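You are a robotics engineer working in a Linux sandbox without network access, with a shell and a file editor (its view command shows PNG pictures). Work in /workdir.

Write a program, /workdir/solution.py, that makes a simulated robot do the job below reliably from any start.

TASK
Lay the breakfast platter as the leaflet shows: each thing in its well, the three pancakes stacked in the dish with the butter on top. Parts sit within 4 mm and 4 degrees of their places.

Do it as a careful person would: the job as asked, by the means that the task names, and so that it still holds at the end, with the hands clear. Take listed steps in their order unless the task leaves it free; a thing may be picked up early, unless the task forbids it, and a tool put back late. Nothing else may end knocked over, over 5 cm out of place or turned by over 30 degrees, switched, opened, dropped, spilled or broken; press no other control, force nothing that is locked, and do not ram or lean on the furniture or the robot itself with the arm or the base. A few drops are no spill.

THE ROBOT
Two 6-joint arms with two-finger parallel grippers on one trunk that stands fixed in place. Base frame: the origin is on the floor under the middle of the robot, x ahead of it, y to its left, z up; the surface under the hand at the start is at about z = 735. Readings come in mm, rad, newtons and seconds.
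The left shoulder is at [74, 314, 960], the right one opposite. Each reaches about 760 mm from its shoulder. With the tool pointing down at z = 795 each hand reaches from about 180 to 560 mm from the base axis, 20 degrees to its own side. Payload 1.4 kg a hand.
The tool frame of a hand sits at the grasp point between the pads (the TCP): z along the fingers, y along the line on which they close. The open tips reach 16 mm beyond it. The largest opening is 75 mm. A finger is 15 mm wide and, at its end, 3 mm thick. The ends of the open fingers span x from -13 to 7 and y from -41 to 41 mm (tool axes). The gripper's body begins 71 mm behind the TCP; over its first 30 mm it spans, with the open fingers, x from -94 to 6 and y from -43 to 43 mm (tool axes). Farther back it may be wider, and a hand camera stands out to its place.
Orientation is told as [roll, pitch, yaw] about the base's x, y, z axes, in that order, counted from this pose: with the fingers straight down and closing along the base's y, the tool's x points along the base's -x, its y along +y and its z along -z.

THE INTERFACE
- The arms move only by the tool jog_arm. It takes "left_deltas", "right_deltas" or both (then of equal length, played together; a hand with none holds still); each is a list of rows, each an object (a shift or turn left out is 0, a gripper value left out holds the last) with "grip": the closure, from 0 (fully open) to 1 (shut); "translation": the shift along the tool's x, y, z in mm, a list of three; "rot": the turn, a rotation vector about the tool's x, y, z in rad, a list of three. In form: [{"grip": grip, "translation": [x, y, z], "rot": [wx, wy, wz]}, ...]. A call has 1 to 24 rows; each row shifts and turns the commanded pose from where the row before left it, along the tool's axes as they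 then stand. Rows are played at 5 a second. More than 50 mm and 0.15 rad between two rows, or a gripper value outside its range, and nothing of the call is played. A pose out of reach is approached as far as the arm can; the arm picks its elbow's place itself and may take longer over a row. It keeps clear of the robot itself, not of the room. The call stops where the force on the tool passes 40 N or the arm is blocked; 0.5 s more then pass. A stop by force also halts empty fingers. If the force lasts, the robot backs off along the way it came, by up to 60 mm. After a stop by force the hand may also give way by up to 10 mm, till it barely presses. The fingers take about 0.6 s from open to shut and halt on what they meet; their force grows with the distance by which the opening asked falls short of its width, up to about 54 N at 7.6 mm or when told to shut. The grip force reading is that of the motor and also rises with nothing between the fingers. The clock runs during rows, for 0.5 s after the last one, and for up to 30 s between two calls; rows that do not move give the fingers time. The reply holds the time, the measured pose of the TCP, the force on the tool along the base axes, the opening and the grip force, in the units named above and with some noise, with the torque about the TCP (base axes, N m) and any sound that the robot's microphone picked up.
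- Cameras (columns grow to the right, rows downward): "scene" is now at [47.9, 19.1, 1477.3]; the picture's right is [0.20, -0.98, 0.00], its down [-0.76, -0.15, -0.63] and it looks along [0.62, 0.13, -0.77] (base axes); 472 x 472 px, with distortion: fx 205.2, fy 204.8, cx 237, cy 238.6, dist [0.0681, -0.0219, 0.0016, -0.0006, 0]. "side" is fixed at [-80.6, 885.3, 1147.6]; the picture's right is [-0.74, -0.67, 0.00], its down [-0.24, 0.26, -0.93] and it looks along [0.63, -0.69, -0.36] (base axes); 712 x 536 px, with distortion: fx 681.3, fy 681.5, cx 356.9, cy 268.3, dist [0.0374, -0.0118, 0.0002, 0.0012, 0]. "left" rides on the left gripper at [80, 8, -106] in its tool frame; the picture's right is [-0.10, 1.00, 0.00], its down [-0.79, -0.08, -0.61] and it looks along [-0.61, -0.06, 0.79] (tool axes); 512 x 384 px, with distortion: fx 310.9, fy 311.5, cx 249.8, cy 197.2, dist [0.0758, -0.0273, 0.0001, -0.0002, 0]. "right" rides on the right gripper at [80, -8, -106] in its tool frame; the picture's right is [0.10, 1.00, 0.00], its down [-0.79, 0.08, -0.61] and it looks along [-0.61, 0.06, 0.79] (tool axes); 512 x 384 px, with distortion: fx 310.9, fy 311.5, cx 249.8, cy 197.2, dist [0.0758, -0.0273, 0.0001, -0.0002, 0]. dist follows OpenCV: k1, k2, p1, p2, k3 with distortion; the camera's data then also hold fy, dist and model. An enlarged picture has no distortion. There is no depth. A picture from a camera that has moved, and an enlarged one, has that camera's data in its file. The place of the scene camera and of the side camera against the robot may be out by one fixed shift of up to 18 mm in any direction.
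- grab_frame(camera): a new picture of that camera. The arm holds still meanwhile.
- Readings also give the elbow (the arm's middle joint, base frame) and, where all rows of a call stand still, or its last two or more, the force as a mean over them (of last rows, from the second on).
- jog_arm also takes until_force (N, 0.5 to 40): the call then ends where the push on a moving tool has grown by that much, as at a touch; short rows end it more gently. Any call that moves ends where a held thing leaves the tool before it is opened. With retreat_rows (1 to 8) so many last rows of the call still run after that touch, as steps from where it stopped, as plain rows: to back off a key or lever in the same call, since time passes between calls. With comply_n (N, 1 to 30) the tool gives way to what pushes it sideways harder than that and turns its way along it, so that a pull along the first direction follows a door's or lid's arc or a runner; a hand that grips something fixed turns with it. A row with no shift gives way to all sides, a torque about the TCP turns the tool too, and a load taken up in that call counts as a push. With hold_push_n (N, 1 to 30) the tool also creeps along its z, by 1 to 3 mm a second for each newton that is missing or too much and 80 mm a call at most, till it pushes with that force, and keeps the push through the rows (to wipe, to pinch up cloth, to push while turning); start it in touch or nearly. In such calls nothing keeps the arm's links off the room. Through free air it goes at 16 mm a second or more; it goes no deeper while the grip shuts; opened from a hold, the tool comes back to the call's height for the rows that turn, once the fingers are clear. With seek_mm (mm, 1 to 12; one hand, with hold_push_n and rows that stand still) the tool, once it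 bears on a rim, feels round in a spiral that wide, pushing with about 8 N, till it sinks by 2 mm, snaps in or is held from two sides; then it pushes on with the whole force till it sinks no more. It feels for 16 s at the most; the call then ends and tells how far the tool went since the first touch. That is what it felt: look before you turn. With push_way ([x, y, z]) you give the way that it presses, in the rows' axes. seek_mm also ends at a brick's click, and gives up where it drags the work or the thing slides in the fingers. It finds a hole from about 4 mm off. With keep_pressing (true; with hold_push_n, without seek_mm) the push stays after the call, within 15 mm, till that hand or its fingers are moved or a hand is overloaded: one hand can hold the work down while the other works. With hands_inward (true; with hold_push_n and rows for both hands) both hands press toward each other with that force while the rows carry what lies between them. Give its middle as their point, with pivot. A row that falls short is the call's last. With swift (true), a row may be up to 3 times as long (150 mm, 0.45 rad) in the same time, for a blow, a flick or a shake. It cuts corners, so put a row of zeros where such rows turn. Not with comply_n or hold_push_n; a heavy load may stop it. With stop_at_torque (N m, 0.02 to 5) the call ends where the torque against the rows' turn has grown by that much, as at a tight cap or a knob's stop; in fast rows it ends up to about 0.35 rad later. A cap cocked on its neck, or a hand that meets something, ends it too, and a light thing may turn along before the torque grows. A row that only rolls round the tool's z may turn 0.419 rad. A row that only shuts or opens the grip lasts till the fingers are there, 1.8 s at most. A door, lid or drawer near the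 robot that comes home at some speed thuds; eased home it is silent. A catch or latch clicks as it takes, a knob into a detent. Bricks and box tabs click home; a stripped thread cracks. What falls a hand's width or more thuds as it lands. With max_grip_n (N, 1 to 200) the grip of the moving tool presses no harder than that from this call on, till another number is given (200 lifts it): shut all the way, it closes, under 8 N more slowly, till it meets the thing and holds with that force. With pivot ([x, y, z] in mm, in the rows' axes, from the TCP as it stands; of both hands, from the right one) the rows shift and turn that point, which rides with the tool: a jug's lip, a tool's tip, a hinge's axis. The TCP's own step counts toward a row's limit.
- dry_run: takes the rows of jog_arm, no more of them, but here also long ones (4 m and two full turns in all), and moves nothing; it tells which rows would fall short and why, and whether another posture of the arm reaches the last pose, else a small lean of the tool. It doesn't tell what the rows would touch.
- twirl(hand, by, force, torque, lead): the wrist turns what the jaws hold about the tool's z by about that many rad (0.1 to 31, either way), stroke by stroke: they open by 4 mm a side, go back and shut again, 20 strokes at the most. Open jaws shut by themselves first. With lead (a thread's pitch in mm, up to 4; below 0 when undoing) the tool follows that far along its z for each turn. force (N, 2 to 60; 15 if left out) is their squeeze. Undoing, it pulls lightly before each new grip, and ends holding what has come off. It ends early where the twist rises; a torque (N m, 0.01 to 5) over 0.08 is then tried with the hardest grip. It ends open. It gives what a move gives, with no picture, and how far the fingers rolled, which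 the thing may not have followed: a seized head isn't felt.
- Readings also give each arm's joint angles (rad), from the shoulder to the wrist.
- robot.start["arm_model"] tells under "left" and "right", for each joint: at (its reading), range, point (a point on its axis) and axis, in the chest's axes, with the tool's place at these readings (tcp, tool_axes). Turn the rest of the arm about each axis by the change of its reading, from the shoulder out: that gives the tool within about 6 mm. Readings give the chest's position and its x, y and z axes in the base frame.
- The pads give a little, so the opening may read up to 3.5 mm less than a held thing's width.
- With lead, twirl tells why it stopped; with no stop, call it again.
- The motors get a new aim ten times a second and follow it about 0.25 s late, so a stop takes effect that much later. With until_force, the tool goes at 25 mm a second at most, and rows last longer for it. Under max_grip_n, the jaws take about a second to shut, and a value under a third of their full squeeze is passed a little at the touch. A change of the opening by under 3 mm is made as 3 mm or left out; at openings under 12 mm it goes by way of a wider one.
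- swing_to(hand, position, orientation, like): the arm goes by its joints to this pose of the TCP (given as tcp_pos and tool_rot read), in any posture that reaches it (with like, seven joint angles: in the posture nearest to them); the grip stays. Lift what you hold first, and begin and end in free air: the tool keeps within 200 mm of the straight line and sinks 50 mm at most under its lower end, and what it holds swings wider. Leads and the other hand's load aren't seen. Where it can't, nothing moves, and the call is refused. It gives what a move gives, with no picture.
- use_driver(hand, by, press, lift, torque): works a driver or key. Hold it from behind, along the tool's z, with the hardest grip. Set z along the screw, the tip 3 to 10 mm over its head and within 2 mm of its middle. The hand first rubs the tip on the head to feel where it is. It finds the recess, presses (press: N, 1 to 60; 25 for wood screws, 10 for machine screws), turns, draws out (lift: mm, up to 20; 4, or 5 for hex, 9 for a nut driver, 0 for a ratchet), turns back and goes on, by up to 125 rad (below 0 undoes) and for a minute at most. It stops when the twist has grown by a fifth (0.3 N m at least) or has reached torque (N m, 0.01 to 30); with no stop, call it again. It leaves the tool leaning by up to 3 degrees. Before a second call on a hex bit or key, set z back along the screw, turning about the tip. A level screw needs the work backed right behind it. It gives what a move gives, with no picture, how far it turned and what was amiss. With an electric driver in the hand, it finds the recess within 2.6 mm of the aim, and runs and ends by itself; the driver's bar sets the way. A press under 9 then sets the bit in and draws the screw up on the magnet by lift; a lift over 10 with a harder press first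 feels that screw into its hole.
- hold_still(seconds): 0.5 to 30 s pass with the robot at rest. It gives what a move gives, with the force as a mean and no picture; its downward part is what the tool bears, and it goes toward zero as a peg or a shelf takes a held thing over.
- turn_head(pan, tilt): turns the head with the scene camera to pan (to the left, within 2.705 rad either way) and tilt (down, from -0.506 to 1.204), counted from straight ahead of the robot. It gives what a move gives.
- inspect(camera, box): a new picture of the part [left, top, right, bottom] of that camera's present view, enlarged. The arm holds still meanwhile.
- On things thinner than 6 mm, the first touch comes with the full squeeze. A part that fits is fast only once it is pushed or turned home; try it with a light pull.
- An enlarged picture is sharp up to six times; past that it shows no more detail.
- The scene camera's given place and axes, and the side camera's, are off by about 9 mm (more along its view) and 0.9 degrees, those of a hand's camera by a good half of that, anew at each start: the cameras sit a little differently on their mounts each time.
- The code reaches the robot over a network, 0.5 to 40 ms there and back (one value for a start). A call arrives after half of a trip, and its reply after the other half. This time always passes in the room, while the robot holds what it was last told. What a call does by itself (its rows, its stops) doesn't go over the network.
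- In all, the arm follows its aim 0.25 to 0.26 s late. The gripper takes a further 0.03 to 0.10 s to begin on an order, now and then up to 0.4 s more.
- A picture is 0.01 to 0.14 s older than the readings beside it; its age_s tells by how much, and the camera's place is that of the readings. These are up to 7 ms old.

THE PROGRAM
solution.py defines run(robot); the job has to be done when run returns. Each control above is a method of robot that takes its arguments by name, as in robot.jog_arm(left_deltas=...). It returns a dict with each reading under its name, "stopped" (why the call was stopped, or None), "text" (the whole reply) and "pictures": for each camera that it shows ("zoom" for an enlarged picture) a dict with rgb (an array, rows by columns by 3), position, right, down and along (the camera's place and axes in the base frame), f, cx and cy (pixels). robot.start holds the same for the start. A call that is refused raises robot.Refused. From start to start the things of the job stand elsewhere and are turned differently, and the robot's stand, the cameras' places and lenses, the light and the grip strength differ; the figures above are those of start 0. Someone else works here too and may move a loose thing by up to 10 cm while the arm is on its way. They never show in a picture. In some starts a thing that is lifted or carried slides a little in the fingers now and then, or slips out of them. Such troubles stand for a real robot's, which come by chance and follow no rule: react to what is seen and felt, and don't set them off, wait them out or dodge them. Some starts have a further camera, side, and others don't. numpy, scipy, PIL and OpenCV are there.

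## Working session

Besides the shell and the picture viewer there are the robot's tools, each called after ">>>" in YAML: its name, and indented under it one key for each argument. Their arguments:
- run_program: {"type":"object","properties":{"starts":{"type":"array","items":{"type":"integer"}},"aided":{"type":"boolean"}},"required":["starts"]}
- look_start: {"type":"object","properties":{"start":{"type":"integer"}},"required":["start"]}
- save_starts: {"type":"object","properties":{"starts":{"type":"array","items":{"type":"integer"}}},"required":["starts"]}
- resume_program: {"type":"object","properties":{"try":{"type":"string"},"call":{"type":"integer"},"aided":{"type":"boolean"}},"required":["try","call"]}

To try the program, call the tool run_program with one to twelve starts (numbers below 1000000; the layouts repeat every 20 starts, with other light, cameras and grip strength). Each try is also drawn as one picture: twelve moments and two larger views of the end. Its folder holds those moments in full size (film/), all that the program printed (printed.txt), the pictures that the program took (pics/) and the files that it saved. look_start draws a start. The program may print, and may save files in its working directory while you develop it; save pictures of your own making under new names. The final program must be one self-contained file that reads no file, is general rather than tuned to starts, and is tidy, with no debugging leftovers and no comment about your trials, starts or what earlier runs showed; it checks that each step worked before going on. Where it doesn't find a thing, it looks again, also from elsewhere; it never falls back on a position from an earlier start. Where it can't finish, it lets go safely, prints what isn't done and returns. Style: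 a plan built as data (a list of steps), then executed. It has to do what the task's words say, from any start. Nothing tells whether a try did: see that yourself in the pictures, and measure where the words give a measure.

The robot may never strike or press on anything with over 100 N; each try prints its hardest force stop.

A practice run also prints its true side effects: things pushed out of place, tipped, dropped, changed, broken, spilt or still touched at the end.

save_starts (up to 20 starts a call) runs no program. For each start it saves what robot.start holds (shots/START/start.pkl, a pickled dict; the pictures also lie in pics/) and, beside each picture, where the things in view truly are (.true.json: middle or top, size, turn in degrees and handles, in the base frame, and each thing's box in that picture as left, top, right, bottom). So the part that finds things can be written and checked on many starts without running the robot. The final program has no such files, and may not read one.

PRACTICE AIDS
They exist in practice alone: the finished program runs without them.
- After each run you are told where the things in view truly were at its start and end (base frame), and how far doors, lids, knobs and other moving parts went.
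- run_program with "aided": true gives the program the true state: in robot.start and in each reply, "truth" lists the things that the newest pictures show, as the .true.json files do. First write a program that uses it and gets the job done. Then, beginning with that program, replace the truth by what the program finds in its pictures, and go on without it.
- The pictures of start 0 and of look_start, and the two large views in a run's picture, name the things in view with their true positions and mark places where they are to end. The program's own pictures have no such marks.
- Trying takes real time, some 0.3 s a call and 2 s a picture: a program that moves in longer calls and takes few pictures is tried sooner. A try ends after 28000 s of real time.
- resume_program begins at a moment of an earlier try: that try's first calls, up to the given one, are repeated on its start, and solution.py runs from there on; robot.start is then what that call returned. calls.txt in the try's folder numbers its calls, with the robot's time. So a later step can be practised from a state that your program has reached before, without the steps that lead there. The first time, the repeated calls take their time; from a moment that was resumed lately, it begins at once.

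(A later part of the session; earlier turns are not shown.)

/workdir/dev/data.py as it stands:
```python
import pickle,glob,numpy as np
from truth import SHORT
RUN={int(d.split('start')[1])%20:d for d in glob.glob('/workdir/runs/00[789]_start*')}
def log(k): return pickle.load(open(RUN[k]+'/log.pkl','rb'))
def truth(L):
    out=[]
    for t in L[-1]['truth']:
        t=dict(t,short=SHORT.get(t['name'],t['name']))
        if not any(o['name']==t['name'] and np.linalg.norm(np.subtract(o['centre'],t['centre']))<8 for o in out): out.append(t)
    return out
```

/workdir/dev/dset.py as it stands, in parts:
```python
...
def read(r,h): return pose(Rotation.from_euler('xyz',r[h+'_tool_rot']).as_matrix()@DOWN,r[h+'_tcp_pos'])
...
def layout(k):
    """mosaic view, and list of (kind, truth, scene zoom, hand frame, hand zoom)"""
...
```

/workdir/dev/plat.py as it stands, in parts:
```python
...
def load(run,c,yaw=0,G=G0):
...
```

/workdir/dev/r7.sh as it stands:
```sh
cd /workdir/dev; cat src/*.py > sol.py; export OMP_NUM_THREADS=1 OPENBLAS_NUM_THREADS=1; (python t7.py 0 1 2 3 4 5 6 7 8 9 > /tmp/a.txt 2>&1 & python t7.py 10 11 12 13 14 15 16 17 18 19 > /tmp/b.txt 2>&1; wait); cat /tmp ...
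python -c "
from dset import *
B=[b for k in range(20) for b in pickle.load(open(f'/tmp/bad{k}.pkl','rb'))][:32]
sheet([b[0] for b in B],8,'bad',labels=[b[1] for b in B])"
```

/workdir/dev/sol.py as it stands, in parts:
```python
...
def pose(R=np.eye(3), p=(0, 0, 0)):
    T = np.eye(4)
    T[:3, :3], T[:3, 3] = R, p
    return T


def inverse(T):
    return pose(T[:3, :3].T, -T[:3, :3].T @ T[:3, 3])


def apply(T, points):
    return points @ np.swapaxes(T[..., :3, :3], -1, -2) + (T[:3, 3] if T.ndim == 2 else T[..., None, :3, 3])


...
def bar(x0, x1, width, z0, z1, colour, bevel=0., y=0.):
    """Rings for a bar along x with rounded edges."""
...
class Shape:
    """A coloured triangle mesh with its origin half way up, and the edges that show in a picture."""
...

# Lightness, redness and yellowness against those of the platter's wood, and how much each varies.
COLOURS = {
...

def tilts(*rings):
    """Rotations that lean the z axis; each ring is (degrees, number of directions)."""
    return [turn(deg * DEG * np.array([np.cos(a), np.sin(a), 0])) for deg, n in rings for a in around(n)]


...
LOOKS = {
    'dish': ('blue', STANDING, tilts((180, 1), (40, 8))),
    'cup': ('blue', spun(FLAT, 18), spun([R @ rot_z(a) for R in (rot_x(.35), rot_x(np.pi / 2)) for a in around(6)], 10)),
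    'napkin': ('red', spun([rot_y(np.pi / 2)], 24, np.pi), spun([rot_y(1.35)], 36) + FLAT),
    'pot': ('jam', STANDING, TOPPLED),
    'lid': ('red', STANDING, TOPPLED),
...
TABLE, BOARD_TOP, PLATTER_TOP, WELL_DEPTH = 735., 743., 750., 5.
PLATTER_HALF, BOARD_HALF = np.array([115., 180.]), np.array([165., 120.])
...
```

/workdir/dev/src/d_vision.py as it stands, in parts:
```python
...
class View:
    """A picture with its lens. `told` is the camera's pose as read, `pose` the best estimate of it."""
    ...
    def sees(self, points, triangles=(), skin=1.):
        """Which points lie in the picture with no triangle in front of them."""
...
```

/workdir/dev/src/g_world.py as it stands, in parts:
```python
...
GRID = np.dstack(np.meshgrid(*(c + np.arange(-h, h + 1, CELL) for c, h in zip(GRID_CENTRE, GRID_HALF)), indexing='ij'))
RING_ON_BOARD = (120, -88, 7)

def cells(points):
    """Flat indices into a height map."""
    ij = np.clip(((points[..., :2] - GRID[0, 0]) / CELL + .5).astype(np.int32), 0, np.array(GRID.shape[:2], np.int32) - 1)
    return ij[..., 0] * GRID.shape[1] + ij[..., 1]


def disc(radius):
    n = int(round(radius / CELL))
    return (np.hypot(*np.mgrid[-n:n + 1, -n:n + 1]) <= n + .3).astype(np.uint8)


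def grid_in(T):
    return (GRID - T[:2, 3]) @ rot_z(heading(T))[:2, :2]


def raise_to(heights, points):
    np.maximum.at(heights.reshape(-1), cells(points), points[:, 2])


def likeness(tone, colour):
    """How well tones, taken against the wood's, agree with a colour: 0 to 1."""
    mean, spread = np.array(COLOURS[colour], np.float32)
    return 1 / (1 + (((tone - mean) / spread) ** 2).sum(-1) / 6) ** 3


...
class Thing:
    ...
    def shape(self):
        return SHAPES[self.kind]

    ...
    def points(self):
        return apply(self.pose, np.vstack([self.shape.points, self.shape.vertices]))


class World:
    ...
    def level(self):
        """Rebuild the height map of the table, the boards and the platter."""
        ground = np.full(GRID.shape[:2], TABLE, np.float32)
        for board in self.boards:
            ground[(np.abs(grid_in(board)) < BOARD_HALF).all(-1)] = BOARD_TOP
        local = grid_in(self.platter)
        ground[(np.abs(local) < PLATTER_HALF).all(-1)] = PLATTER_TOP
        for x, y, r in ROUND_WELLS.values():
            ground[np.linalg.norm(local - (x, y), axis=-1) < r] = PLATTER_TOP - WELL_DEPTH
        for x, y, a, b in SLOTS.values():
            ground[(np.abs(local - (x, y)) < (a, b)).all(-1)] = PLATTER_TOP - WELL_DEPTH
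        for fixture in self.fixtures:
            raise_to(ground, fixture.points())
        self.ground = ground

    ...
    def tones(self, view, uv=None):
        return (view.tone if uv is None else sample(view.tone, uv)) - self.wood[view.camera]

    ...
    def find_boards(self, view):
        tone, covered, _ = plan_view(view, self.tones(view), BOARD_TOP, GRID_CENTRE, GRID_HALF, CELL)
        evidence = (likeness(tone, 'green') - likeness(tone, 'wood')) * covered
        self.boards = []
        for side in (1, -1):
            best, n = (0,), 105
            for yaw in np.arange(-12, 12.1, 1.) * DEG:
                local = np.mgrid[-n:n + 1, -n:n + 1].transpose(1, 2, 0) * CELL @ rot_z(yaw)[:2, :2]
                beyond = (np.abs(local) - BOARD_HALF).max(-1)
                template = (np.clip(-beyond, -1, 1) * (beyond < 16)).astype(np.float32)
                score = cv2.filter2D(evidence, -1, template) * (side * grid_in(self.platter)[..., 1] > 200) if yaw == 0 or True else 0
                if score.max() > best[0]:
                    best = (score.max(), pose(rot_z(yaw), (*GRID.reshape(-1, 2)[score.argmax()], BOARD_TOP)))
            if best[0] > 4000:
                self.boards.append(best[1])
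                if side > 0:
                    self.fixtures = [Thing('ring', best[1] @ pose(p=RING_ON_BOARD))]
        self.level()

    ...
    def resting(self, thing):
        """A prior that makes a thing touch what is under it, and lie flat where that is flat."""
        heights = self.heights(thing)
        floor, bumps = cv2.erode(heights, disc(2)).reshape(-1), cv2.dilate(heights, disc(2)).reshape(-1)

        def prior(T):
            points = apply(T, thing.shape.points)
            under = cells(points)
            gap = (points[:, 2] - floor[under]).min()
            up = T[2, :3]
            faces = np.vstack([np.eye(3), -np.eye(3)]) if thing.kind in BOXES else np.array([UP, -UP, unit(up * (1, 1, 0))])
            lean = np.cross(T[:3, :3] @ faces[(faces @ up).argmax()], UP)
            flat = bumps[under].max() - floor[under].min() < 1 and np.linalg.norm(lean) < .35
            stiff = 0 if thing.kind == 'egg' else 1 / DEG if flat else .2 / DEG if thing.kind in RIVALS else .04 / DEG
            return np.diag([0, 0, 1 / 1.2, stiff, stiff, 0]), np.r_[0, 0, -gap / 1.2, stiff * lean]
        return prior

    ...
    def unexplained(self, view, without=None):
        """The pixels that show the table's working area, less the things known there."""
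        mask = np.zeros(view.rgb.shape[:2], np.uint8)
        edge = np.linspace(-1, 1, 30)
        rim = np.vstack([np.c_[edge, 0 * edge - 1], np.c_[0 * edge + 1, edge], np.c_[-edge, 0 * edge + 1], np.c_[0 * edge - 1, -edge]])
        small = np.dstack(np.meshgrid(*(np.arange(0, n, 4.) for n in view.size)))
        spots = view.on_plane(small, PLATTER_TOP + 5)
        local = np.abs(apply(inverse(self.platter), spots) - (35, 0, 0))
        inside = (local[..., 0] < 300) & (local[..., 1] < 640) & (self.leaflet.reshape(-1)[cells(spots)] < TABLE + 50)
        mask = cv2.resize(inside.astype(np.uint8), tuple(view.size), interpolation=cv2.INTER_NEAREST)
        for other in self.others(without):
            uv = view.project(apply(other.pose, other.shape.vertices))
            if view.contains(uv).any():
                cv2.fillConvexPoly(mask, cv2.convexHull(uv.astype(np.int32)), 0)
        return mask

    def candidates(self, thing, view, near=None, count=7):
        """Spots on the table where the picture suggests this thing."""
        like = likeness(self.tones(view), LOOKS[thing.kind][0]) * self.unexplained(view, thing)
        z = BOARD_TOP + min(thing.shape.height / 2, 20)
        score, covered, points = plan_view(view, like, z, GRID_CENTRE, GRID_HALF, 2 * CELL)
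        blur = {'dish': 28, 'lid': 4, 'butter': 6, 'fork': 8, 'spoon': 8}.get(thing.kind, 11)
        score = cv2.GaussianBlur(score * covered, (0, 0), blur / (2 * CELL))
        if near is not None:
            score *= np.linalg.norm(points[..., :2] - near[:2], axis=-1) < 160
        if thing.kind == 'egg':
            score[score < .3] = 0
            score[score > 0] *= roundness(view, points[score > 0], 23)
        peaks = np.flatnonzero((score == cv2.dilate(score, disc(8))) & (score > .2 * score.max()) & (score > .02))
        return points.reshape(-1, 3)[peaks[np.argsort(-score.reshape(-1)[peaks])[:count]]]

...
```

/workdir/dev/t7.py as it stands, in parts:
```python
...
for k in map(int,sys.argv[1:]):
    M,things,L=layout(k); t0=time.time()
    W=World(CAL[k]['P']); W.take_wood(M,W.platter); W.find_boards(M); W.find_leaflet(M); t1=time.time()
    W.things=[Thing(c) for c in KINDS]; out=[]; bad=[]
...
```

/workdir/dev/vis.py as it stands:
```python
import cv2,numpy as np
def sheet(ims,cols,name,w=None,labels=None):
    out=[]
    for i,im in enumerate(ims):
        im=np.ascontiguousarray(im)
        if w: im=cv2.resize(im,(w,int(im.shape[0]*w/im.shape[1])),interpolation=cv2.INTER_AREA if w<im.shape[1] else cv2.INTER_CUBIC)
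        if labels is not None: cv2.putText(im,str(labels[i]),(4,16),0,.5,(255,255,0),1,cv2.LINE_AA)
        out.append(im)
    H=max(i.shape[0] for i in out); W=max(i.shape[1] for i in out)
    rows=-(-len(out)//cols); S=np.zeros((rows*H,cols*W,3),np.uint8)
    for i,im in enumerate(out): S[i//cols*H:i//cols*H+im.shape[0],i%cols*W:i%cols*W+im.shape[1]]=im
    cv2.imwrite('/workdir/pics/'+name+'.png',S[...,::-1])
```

```bash
cd /workdir/dev; cat harness.py exp5.py; cat t10.py t11.py
```

```text
import pickle, time
LOG = []
class H:
    def __init__(s, robot):
        s.robot = robot; s.C = {h: read(robot.start, h) for h in SIDE}; s.truth = robot.start.get('truth')
        s.pics = dict(robot.start['pictures'])
    def call(s, name, tag=None, **k):
        r = getattr(s.robot, name)(**k)
        LOG.append(dict(name=name, tag=tag, k=k, r={a: b for a, b in r.items() if a not in ('pictures',)}, C={h: s.C[h].copy() for h in s.C}, pics=r.get('pictures')))
        if name == 'grab_frame': s.pics.update(r['pictures'])
        if r['stopped']: print('STOP', r['stopped'])
        return r
    def goq(s, h, q1, extra=3, tag=None, mm=40, rad=.12, **k):
        q0 = ik(h, s.C[h])[0]; n = 1
        while True:
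            Ts = [s.C[h]] + [fk(h, q0 + (q1 - q0) * (i + 1) / n) for i in range(n)]
            if all(len(rows_to(a, b, mm, rad)) == 1 for a, b in zip(Ts, Ts[1:])): break
            n += 1
        rows = [rows_to(a, b, n=1)[0] for a, b in zip(Ts, Ts[1:])] + [{}] * extra
        s.C[h] = Ts[-1]
        for i in range(0, len(rows), 24): r = s.call('jog_arm', tag, **{h + '_deltas': rows[i:i + 24]}, **k)
        return r
    def go(s, h, T, **k):
        q, m = ik(h, T); assert m > 0 and (q > LIM[:, 0]).all() and (q < LIM[:, 1]).all(), (q, m)
        return s.goq(h, q, **k)
    def park(s, h): return s.go(h, T_(Rz(SIDE[h] * .9) @ DOWN, [220, SIDE[h] * 540, 980]))
    def zoom(s, cam, X, size, tag=None):
        p = s.pics[cam]; d = np.array(X) - p['position']; z = d @ p['along']; x = np.array([d @ p['right'], d @ p['down']]) / z
        r2 = x @ x; u = x * (1 + p['dist'][0] * r2 + p['dist'][1] * r2 * r2) * p['f'] + (p['cx'], p['cy']); w = size / 2 / z * p['f']
        Hh, W = p['rgb'].shape[:2]; a = w * W / Hh
        try: s.call('inspect', tag, camera=cam, box=[int(max(u[0] - a, 0)), int(max(u[1] - w, 0)), int(min(u[0] + a, W)), int(min(u[1] + w, Hh))])
        except s.robot.Refused as e: print('refused', tag, e)
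    def save(s): pickle.dump(LOG, open('log.pkl', 'wb'))
def run(robot):
    s = H(robot)
    for h in SIDE: s.park(h)
    s.call('turn_head', pan=0, tilt=1.05)
    r = s.call('grab_frame', 'scene', camera='scene')
    truth = {}
    for t in s.truth + r['truth']: truth[(t['name'], tuple(t['centre']))] = t
    plat = np.array([t for t in truth.values() if t['name'] == 'breakfast platter'][0]['centre'])
    p = s.pics['scene']; f = p['f']; w = int(f * .62)
    for j in (0, 1):
        for i in (-1.5, -.5, .5):
            u, v = int(p['cx'] + i * (w - 4)), int(p['cy'] + f * .42 - (j + 1) * (w - 4) * (1 if j == 0 else .8))
            s.call('inspect', 'tile', camera='scene', box=[u, v, u + w, v + w])
    rng = np.random.default_rng(int(f * 10))
    for t in truth.values():
        if 'platter' not in t['name'] and 'board' not in t['name']: s.zoom('scene', t['centre'], max(200, max(t['size']) + 50), t['name'])
    for h in SIDE:
        for roll in np.linspace(-1.8, 1.8, 8):
            for _ in range(20000):
                pos = np.array([rng.uniform(230, 600), rng.uniform(-200, 330) * SIDE[h], rng.uniform(860, 940)])
                az = np.arctan2(pos[1] - 300 * SIDE[h], pos[0] - 60)
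                R = Rz(az) @ rv([rng.uniform(-.6, .6), rng.uniform(-.6, .6), 0]) @ Rz(roll) @ DOWN
                q, m = ik(h, T_(R, pos))
                if m < 10 or (q < LIM[:, 0] + .1).any() or (q > LIM[:, 1] - .1).any(): continue
                cam = pos + R @ (80, 8 * SIDE[h], -106); ray = R @ np.array([-.3, 0, .95])
                hit = cam + ray * (750 - cam[2]) / ray[2]
                pts = np.array([pos, cam, pos + R @ (-94, 43, -71), pos + R @ (-94, -43, -71)])
                if ray[2] > -.7 or np.abs(hit - plat)[0] > 60 or np.abs(hit - plat)[1] > 110 or pts[:, 2].min() < 870 or pts[:, 0].max() > plat[0] + 140 or pts[:, 0].min() < 220: continue
                s.goq(h, q); s.call('grab_frame', 'cal', camera=h); break
        ts = [t for t in truth.values() if 'platter' not in t['name'] and 'board' not in t['name'] and 0 < (t['centre'][1] - plat[1]) * SIDE[h] < 560]
        for t in sorted(ts, key=lambda t: t['centre'][0]):
            c = np.array(t['centre']); az = np.arctan2(c[1] - 300 * SIDE[h], c[0] - 60); yaw = rng.uniform(-.8, .8) if c[0] > 300 else rng.choice([-1.6, 1.6])
            for tilt in (0, .2, .4, .55, .7):
                R = Rz(az + yaw * (1 - tilt)) @ Ry(-tilt) @ DOWN; pos = c - R[:, 2] * (868 - c[2]) / -R[2, 2] * 1.0
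                pos[:2] -= R[:2, 0] * 25
                q, m = ik(h, T_(R, pos))
                if m > 8 and (q > LIM[:, 0] + .05).all() and (q < LIM[:, 1] - .05).all():
                    s.goq(h, q); s.call('grab_frame', t['name'], camera=h); s.zoom(h, c, max(t['size']) + 35, t['name']); break
        s.park(h)
    LOG.append(dict(name='truth', tag=None, truth=list(truth.values()), pics=None, start={k: v for k, v in robot.start.items()}))
    s.save()
from dset import *
import collections
R=collections.defaultdict(list); ims=[]; REFP={}
for k in range(20):
    M,things,L=layout(k); W=pickle.load(open(f'/tmp/W{k}.pkl','rb')); ref=pickle.load(open(f'/tmp/ref{k}.pkl','rb')); REFP[k]=[(o['kind'],o['pose']) for o in ref]
    W.things=[Thing(o['kind'],o['pose']) for o in ref]
    for th in W.things:
        f=W.fit(th,th.pose,[M],(2,1.5,1),W.resting(th)); sp=W.candidates(th,M); uv=M.project(sp); d=np.linalg.norm(uv-M.project(th.pose[:3,3]),axis=1)*M.mm_per_pixel(th.pose[:3,3]) if len(sp) else [99]
        R[th.kind].append((100*f.match[0],100*f.colour,np.linalg.norm(f.pose[:3,3]-th.pose[:3,3]),np.argmin(d),np.min(d)))
    b=W.boards[0]; ring=W.fixtures[0]; f=fit_edges(ring.pose,[M],lambda T,v:(*outline(ring.shape,T,v),None),(6,5,4,3,2,1),lambda T:(np.diag([0,0,2,200,200,0]),np.diag([0,0,2,200,200,0])@twist_between(T,ring.pose,T[:3,3])))
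    print(k,apply(inverse(b),f.pose[:3,3]),round(f.match[0],2),[np.r_[x[:2,3],heading(x)/DEG].round() for x in W.boards],[(t['centre'][:2],t['yaw']) for t in truth(L) if t['short']=='board'],apply(inverse(W.platter),W.leaflet_edge[:3,3])[:2].round(),round(heading(W.leaflet_edge)/DEG))
pickle.dump(REFP,open('refposes.pkl','wb'))
for k,v in R.items():
    if k=='pancake': v=v[::3]
    print(k); [print('  ',n,' '.join('%3d'%x for x in col)) for n,col in zip(('match','colou','moved','rank ','dist '),np.array(v).T)]
from dset import *
import collections
REFP=pickle.load(open('refposes.pkl','rb')); C=collections.defaultdict(list); rng=np.random.default_rng(0); D=[]
for k in range(20):
    M,things,L=layout(k); W=pickle.load(open(f'/tmp/W{k}.pkl','rb')); W.things=[Thing(*o) for o in REFP[k]]; W.take_wood(M,W.platter)
    for h in SIDES:
        w=[]
        for c in CAL[k]['cal']:
            if c['hand']==h and c['fit'].match[0]>.8:
                l=[l for l in L if l['tag']=='cal' and np.allclose(l['pics'][l['k']['camera']]['position'],c['told'][:3,3])][0]; v=View(l['pics'][h],h); W.take_wood(v,c['fit'].pose); w.append(W.wood[h])
        W.wood[h]=np.median(w,0); D.append(np.std(w,0))
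    def add(th,v,T,tag):
        sh=th.shape; p=apply(T,sh.points); s=v.sees(p,[apply(T,sh.vertices)[sh.faces]])&((sh.normals[sh.point_face]@T[:3,:3].T*unit(v.pose[:3,3]-p)).sum(1)>.45); t=W.tones(v,v.project(p))
        for c in set(sh.colours): C[c,tag].append(t[s&(sh.colours[sh.point_face]==c)][:300])
    for th in W.things:
        add(th,M,th.pose,'s')
        t=min(things,key=lambda t:np.linalg.norm(th.pose[:3,3]-t['centre']))
        if 'hand' in t['views']:
            v=t['views']['hand']; f=fit_edges(th.pose,[v],lambda T,v:(*outline(th.shape,T,v),None),(4,3,2,1),lambda T:pull_toward(T,th.pose,3,.03))
            if f.match[0]>.7 and f.sight[0]>.3: add(th,v,f.pose,'h')
    t=W.tones(M)[W.unexplained(M)>0]; t=t[rng.choice(len(t),5000)]; C['wood','s'].append(t[t[:,2]>-.2]); C['green','s'].append(t[t[:,1]<-.09])
print('wood std between pictures',np.mean(D,0))
for c in sorted(C):
    x=np.vstack(C[c]); m=np.median(x,0); print(c,m,np.percentile(x,10,axis=0)-m,np.percentile(x,90,axis=0)-m)
```

View /workdir/start0/pics/000_scene.png

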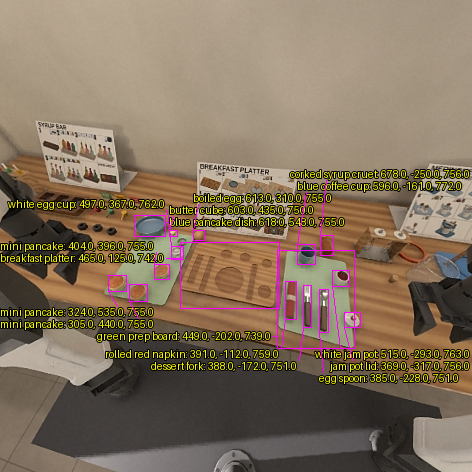

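```bash
cd /workdir/dev; python - <<'E'
import re
s=open('src/c_parts.py').read()
a=s.index('# Lightness, redness'); b=s.index('def tilts')
s=s[:a]+'''# Lightness, pinkness and yellowness against those of the platter's wood, and how much each varies.
COLOURS = {
    'wood': ((-.05, 0, -.01), (.3, .035, .08)), 'green': ((.19, -.16, -.35), (.35, .035, .05)),
    'amber': ((-.45, .01, .26), (.3, .08, .2)), 'band': ((.2, .01, -.35), (.25, .04, .05)),
    'blue': ((-.25, -.04, -.7), (.6, .06, .12)), 'butter': ((.28, -.15, -.09), (.3, .045, .1)),
    'cork': ((.14, -.045, -.1), (.3, .035, .07)), 'crumb': ((.1, -.08, -.13), (.28, .05, .1)),
    'crust': ((-.09, .07, .155), (.2, .05, .09)), 'handle': ((-.47, .09, -.22), (.25, .04, .07)),
    'jam': ((-.85, .6, -.11), (.35, .22, .13)), 'red': ((-.39, .45, -.07), (.25, .12, .1)),
    'shell': ((0, .015, .015), (.28, .03, .08)), 'steel': ((.2, .02, -.455), (.45, .035, .07)),
    'white': ((.28, .02, -.45), (.3, .035, .06)),
}


'''+s[b:]
open('src/c_parts.py','w').write(s)
E
cat src/*.py > sol.py; python - <<'E'
import sys; sys.path.insert(0,'/workdir/dev')
from dset import *
ims=[]
for k in (0,7):
    M,things,L=layout(k); ims.append(np.clip(M.rgb,0,255).astype(np.uint8)); print(M.size)
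sheet(ims,1,'a',w=1500)
E
```

```text
[1388  745]
[1391  743]
```

View /workdir/pics/a.png

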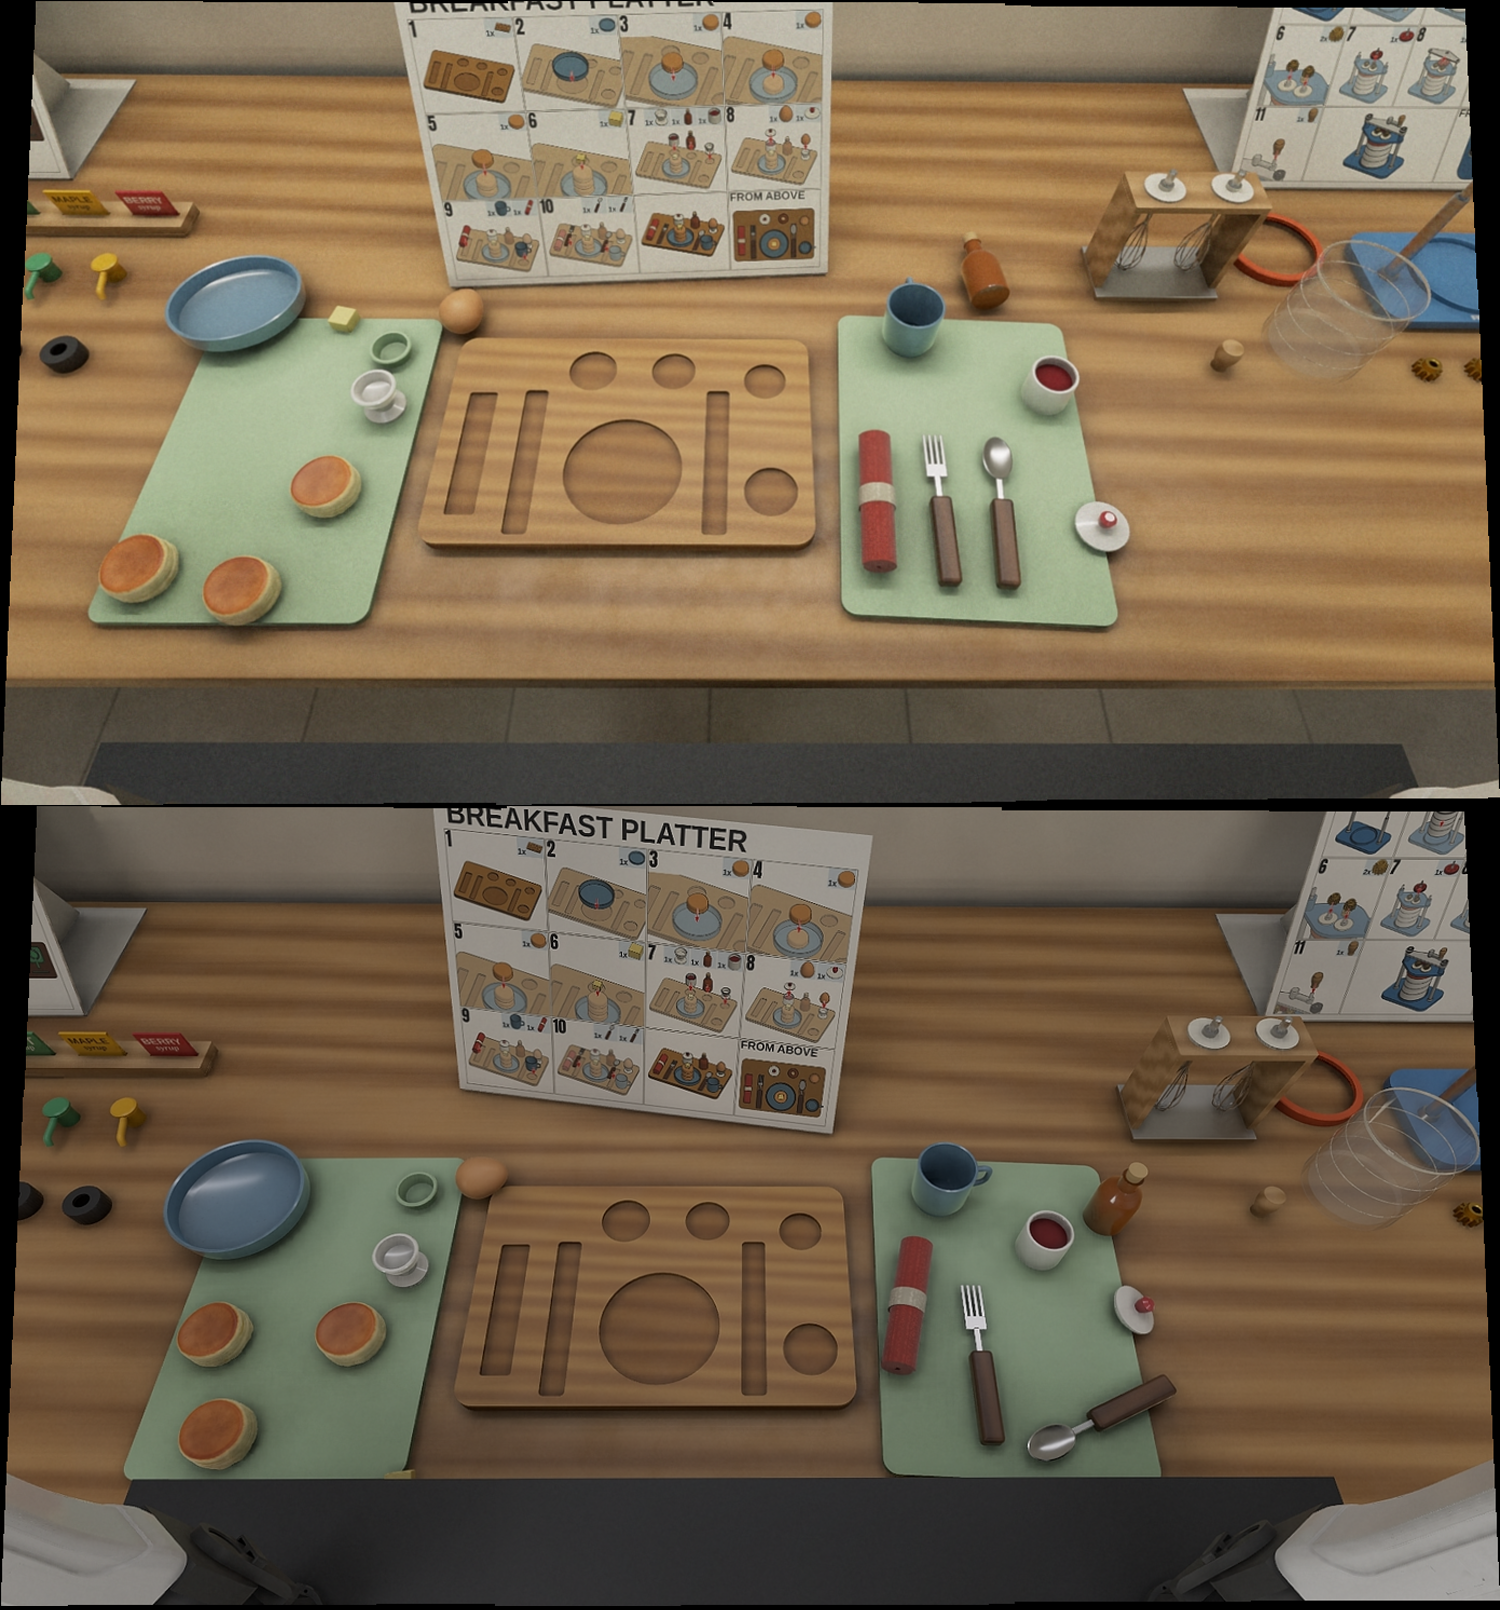

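```bash
cd /workdir/dev; python - <<'E'
s=open('src/g_world.py').read()
s=s.replace("RING_ON_BOARD = (120, -88, 7)","RING_ON_BOARD = (117, -80, 7)\nSLAB = Shape(bar(-100, 155, 880, 0, 60, ''))\nSLAB_TRIANGLES = (SLAB.vertices + (0, 0, 835))[SLAB.faces]")
s=s.replace('''def raise_to(''','''def beyond_rectangle(points, half, corner):
    """How far points lie outside a rectangle with round corners; negative inside."""
    over = np.abs(points) - half + corner
    return np.linalg.norm(np.maximum(over, 0), axis=-1) + np.minimum(over.max(-1), 0) - corner


def raise_to(''')
s=s.replace("ground[(np.abs(grid_in(board)) < BOARD_HALF).all(-1)] = BOARD_TOP","ground[beyond_rectangle(grid_in(board), BOARD_HALF, 15) < 0] = BOARD_TOP")
s=s.replace("ground[(np.abs(local) < PLATTER_HALF).all(-1)] = PLATTER_TOP","ground[beyond_rectangle(local, PLATTER_HALF, 20) < 0] = PLATTER_TOP")
s=s.replace(" > 200) if yaw == 0 or True else 0"," > 200)")
s=s.replace('''            gap = (points[:, 2] - floor[under]).min()
''','''            gap = np.clip(0, (points[:, 2] - bumps[under]).min(), (points[:, 2] - floor[under]).min())
            firm = 1 / (1.2 + (points[:, 2] - floor[under]).min() - (points[:, 2] - bumps[under]).min())
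''')
s=s.replace("return np.diag([0, 0, 1 / 1.2, stiff, stiff, 0]), np.r_[0, 0, -gap / 1.2, stiff * lean]","return np.diag([0, 0, firm, stiff, stiff, 0]), np.r_[0, 0, -gap * firm, stiff * lean]")
s=s.replace("cv2.erode(heights, disc(2)).reshape(-1), cv2.dilate(heights, disc(2)).reshape(-1)","cv2.erode(heights, disc(4)).reshape(-1), cv2.dilate(heights, disc(2)).reshape(-1)")
a=s.index("        edge = np.linspace(-1, 1, 30)"); b=s.index("        small = np.dstack")
s=s[:a]+s[b:]
s=s.replace("        mask = np.zeros(view.rgb.shape[:2], np.uint8)\n        small","        small")
s=s.replace('''        local = np.abs(apply(inverse(self.platter), spots) - (35, 0, 0))
        inside = (local[..., 0] < 300) & (local[..., 1] < 640) & (self.leaflet.reshape(-1)[cells(spots)] < TABLE + 50)
''','''        local = np.abs(apply(inverse(self.platter), spots) - (60, 0, 0))
        inside = (local[..., 0] < 270) & (local[..., 1] < 600) & (self.leaflet.reshape(-1)[cells(spots)] < TABLE + 60)
        inside[inside] = view.sees(spots[inside], view.blockers)
''')
s=s.replace('''        like = likeness(self.tones(view), LOOKS[thing.kind][0]) * self.unexplained(view, thing)
''','''        tone, colour = self.tones(view), LOOKS[thing.kind][0]
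        like = likeness(tone, colour)
        if colour != 'shell':
            like /= like + likeness(tone, 'wood') + likeness(tone, 'green') + .1
        like *= self.unexplained(view, thing)
''')
open('src/g_world.py','w').write(s)
t=open('t7.py').read()
t=t.replace("t0=time.time()\n","t0=time.time(); M.blockers=[SLAB_TRIANGLES]\n",1)
open('t7.py','w').write(t)
E
bash r7.sh
```

```text
0 1.1 19.2 dish 0.70 **e=5,t=168** 56 79 73 86 83 86 88 95 79 80 93 62 egg 0.87 **e=8,t=-64**
1 1.0 6.9 98 85 79 00 94 89 96 93 94 00 96 00 86 00
2 1.0 18.1 88 cup 0.69 **e=20,t=0** 78 79 72 74 96 92 90 92 80 88 75 00
3 1.0 13.7 97 89 83 00 79 79 93 91 93 99 98 fork 0.71 **e=2,t=90** 72 00
4 1.0 22.6 98 69 83 00 69 86 91 94 63 butte 0.85 **e=4,t=21** 88 fork 0.68 **e=3,t=90** 75 egg 0.99 **e=8,t=121**
5 1.0 15.3 91 90 72 99 79 87 98 96 93 95 99 72 72 egg 1.00 **e=10,t=116**
6 0.9 17.6 98 cup 0.72 **e=6,t=0** 96 98 84 87 95 93 89 72 97 fork 0.75 **e=3,t=90** 79 egg 0.88 **e=19,t=95**
7 1.0 17.3 99 cup 0.68 **e=15,t=0** 97 95 82 85 96 98 97 butte 0.19 **e=19,t=-5** 88 87 84 egg 0.96 **e=5,t=-3**
8 1.0 18.6 93 cup 0.56 **e=11,t=1** 75 83 72 74 98 89 91 82 76 81 78 egg 1.00 **e=7,t=121**
9 1.0 14.4 82 70 66 00 96 84 98 96 92 00 90 98 80 egg 0.60 **e=11,t=107**
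10 1.0 25.0 95 cup 0.58 **e=18,t=0** 72 87 70 83 88 94 85 88 38 84 89 egg 0.74 **e=20,t=110**
11 0.9 7.0 95 cup 0.84 **e=23,t=0** 99 99 86 89 93 94 86 00 97 92 85 egg 0.93 **e=8,t=92**
12 0.9 16.4 98 82 71 00 82 87 94 93 91 00 97 fork 0.74 **e=2,t=90** 82 99
13 1.0 16.6 dish 0.75 **e=2,t=170** 80 82 00 82 86 96 96 94 85 00 fork 0.64 **e=2,t=90** 75 egg 0.93 **e=4,t=-16**
14 1.0 12.5 99 cup 0.82 **e=17,t=0** 96 98 82 82 94 98 72 butte 0.94 **e=5,t=28** 93 76 87 88
15 1.0 13.4 dish 0.70 **e=6,t=-2** 80 65 99 83 88 96 92 73 66 88 93 77 egg 1.00 **e=8,t=83**
16 1.0 9.9 97 cup 0.85 **e=17,t=0** 74 00 84 87 93 98 93 98 97 95 83 96
17 0.9 6.3 96 cup 0.87 **e=19,t=1** 84 00 84 88 98 97 89 00 99 98 82 egg 0.95 **e=4,t=-27**
18 0.9 16.7 96 82 70 00 85 88 95 94 79 00 97 59 84 99
19 1.0 16.7 92 63 94 86 76 77 90 95 89 butte 0.99 **e=3,t=11** 82 75 79 egg 0.73 **e=17,t=91**
```

View /workdir/pics/bad.png

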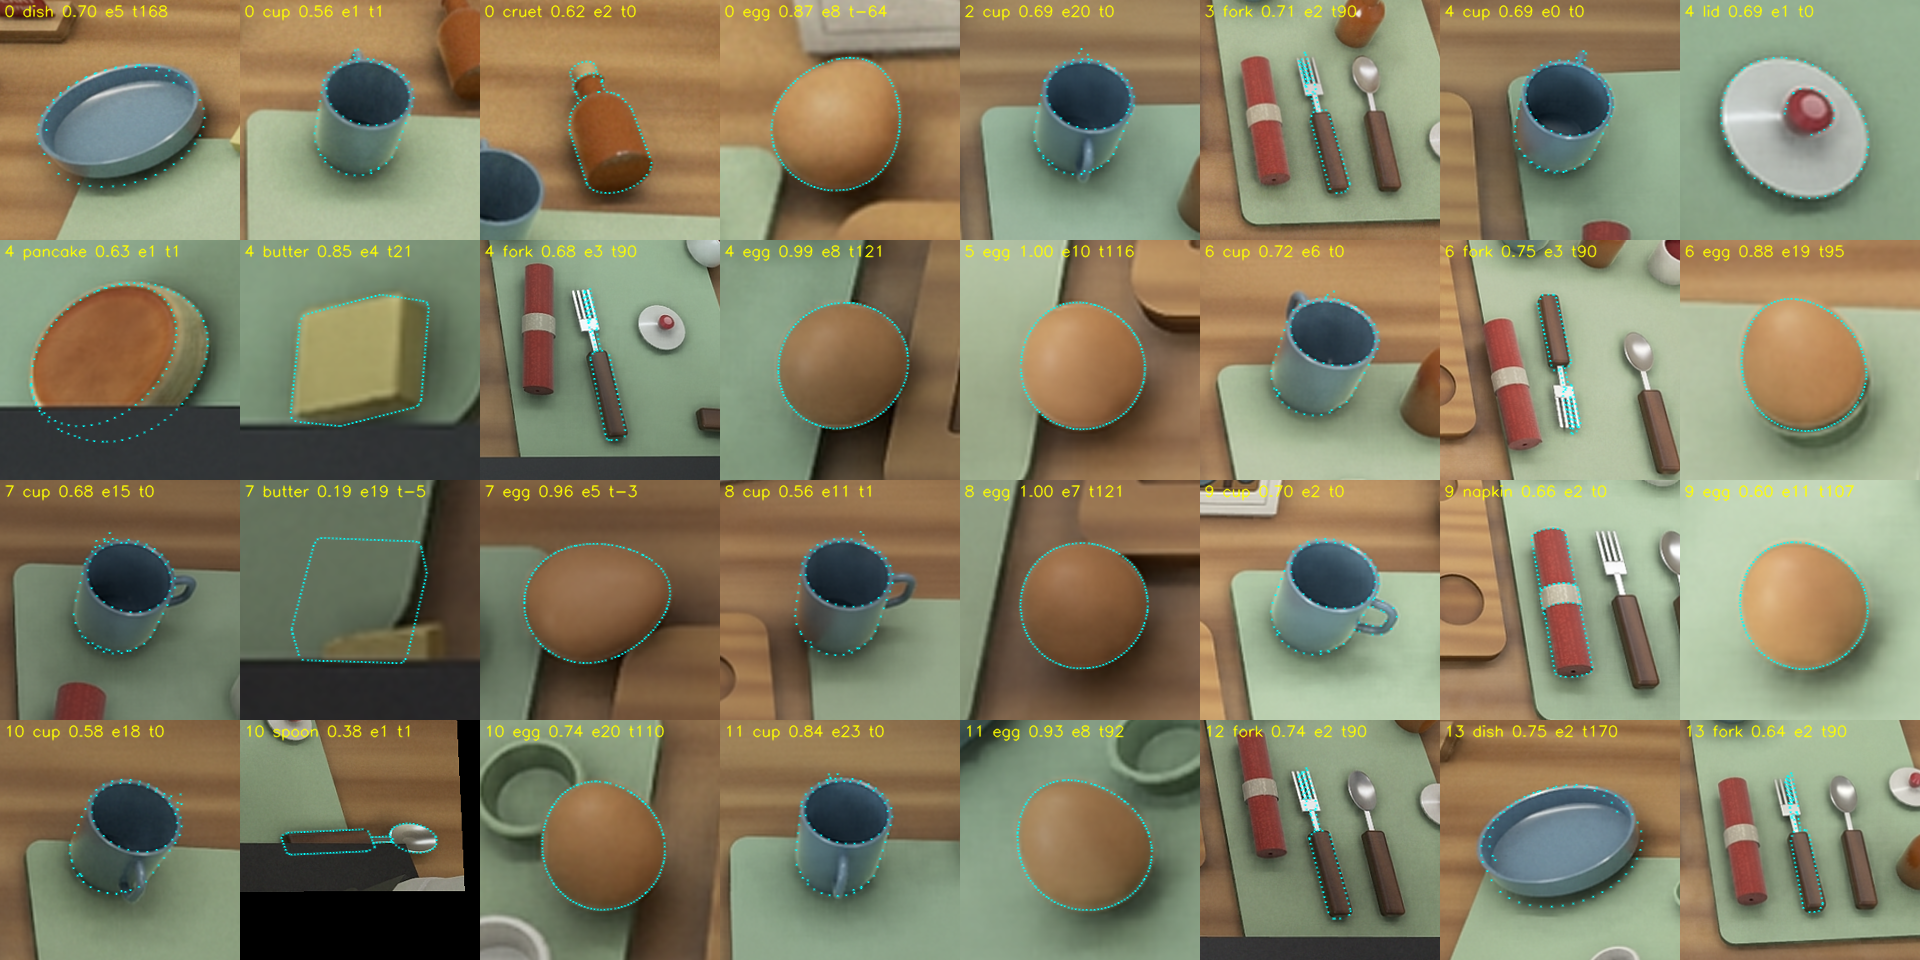

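```bash
cd /workdir/dev; cat exp4.py; python - <<'E'
from dset import *
L=pickle.load(open('/workdir/runs/005_start17/log.pkl','rb'))
for i,l in enumerate(L):
    if l.get('pics') and ('grip' in str(l['tag']) or i>len(L)-25): print(i,l['name'],l['tag'],l['k'],[ (k,v['rgb'].shape) for k,v in l['pics'].items()])
E
```

```text
np.set_printoptions(precision=1,suppress=True,linewidth=170)
def run(robot):
    s = H(robot)
    for h in SIDE: s.park(h)
    F = np.array([.006, .024, .015, .014, .012, .012]); MIN = np.array([.012, .03, .025, .02, .02, .02])
    def play(h, qs, tag):
        Ts = [s.C[h]] + [fk(h, q) for q in qs]; s.C[h] = Ts[-1]
        return s.call('jog_arm', tag, **{h + '_deltas': [rows_to(a, b, n=1)[0] for a, b in zip(Ts, Ts[1:])]})
    def up(T, d): T = T.copy(); T[2, 3] += d; return T
    rng = np.random.default_rng(0)
    for h, pos, tilt, yaw in (('left', [330, 100, 880], 0, 0), ('left', [480, 60, 880], .25, .5), ('left', [520, 100, 900], .5, -.4), ('right', [300, -250, 880], 0, .3), ('right', [450, -100, 880], .1, -1), ('right', [500, 0, 890], .45, .5)):
        az = np.arctan2(pos[1] - 300 * SIDE[h], pos[0] - 60)
        G = T_(Rz(az) @ Ry(-tilt) @ Rz(yaw) @ DOWN, pos)
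        for n in (3, 6, 12):
            off = np.zeros(6)
            for it, dz in enumerate((0, 0, 0, -7)):
                T = up(G, dz); qg = ik(h, T)[0]; ts = np.linspace(1, 0, n + 1)
                path = np.array([ik(h, up(T, 30 * t))[0] for t in ts]); D = qg - path[0]; d = np.where(np.abs(D) < .002, 1, np.sign(D)) if it == 0 else d
                ext = np.maximum(MIN - D * d, 0) * d
                path = path - ext * np.clip(ts * 1.5 - .5, 0, 1)[:, None]
                s.goq(h, path[0] - d * F, extra=1, tag='back')
                r = play(h, [path[0] + d * F + off] + list(path[1:] + d * F + off) + [path[-1] + d * F + off] * 2, 'app')
                M = read(r, h); e = qg - ik(h, M)[0]
                print(h, n, it, 'err', M[:3, 3] - T[:3, 3], 'dq', e * 1000, 'D', D * 1000 if it == 0 else '')
                off += e
        if pos[0] >= 500: s.park(h)
    s.save()
193 inspect gripper {'camera': 'side', 'box': [221, 3, 444, 171]} [('zoom', (539, 712, 3))]
194 grab_frame fingers {'camera': 'left'} [('left', (384, 512, 3))]
197 inspect gripper {'camera': 'side', 'box': [221, 3, 444, 171]} [('zoom', (539, 712, 3))]
198 grab_frame fingers {'camera': 'left'} [('left', (384, 512, 3))]
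201 inspect gripper {'camera': 'side', 'box': [221, 3, 444, 171]} [('zoom', (539, 712, 3))]
202 grab_frame fingers {'camera': 'left'} [('left', (384, 512, 3))]
205 inspect gripper {'camera': 'side', 'box': [226, 43, 417, 187]} [('zoom', (539, 712, 3))]
208 inspect gripper {'camera': 'side', 'box': [226, 43, 417, 187]} [('zoom', (539, 712, 3))]
211 inspect gripper {'camera': 'side', 'box': [226, 43, 417, 187]} [('zoom', (539, 712, 3))]
214 inspect gripper {'camera': 'side', 'box': [226, 43, 417, 187]} [('zoom', (539, 712, 3))]
```

```bash
cd /workdir/dev; cat > g1.py <<'E'
from dset import *
L=pickle.load(open('/workdir/runs/005_start17/log.pkl','rb'))
ims=[]
for i in (193,197,205,208,211,214):
    l=L[i]; r=L[i-1]['r']; v=View(l['pics']['zoom'],'side'); T=read(r,'left'); im=np.clip(v.rgb.astype(float)*1.8,0,255).astype(np.uint8)
    print(i,apply(inverse(T),v.pose[:3,3]),r['left_opening'])
    ims.append(im)
sheet(ims,3,'a',w=660)
sheet([np.clip(L[i]['pics']['left']['rgb']*1.3,0,255).astype(np.uint8) for i in (194,198,202)],3,'b')
E
python g1.py
```

```text
193 [ -314.67 -1258.17  -152.13] 74.7
197 [ -325.73 -1256.47  -150.33] 37.8
205 [-1141.66  -619.93  -202.8 ] 75.0
208 [-1141.44  -619.76  -205.09] 0.0
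211 [  573.22 -1161.81  -204.52] 75.0
214 [  573.43 -1161.89  -204.42] 0.0
```

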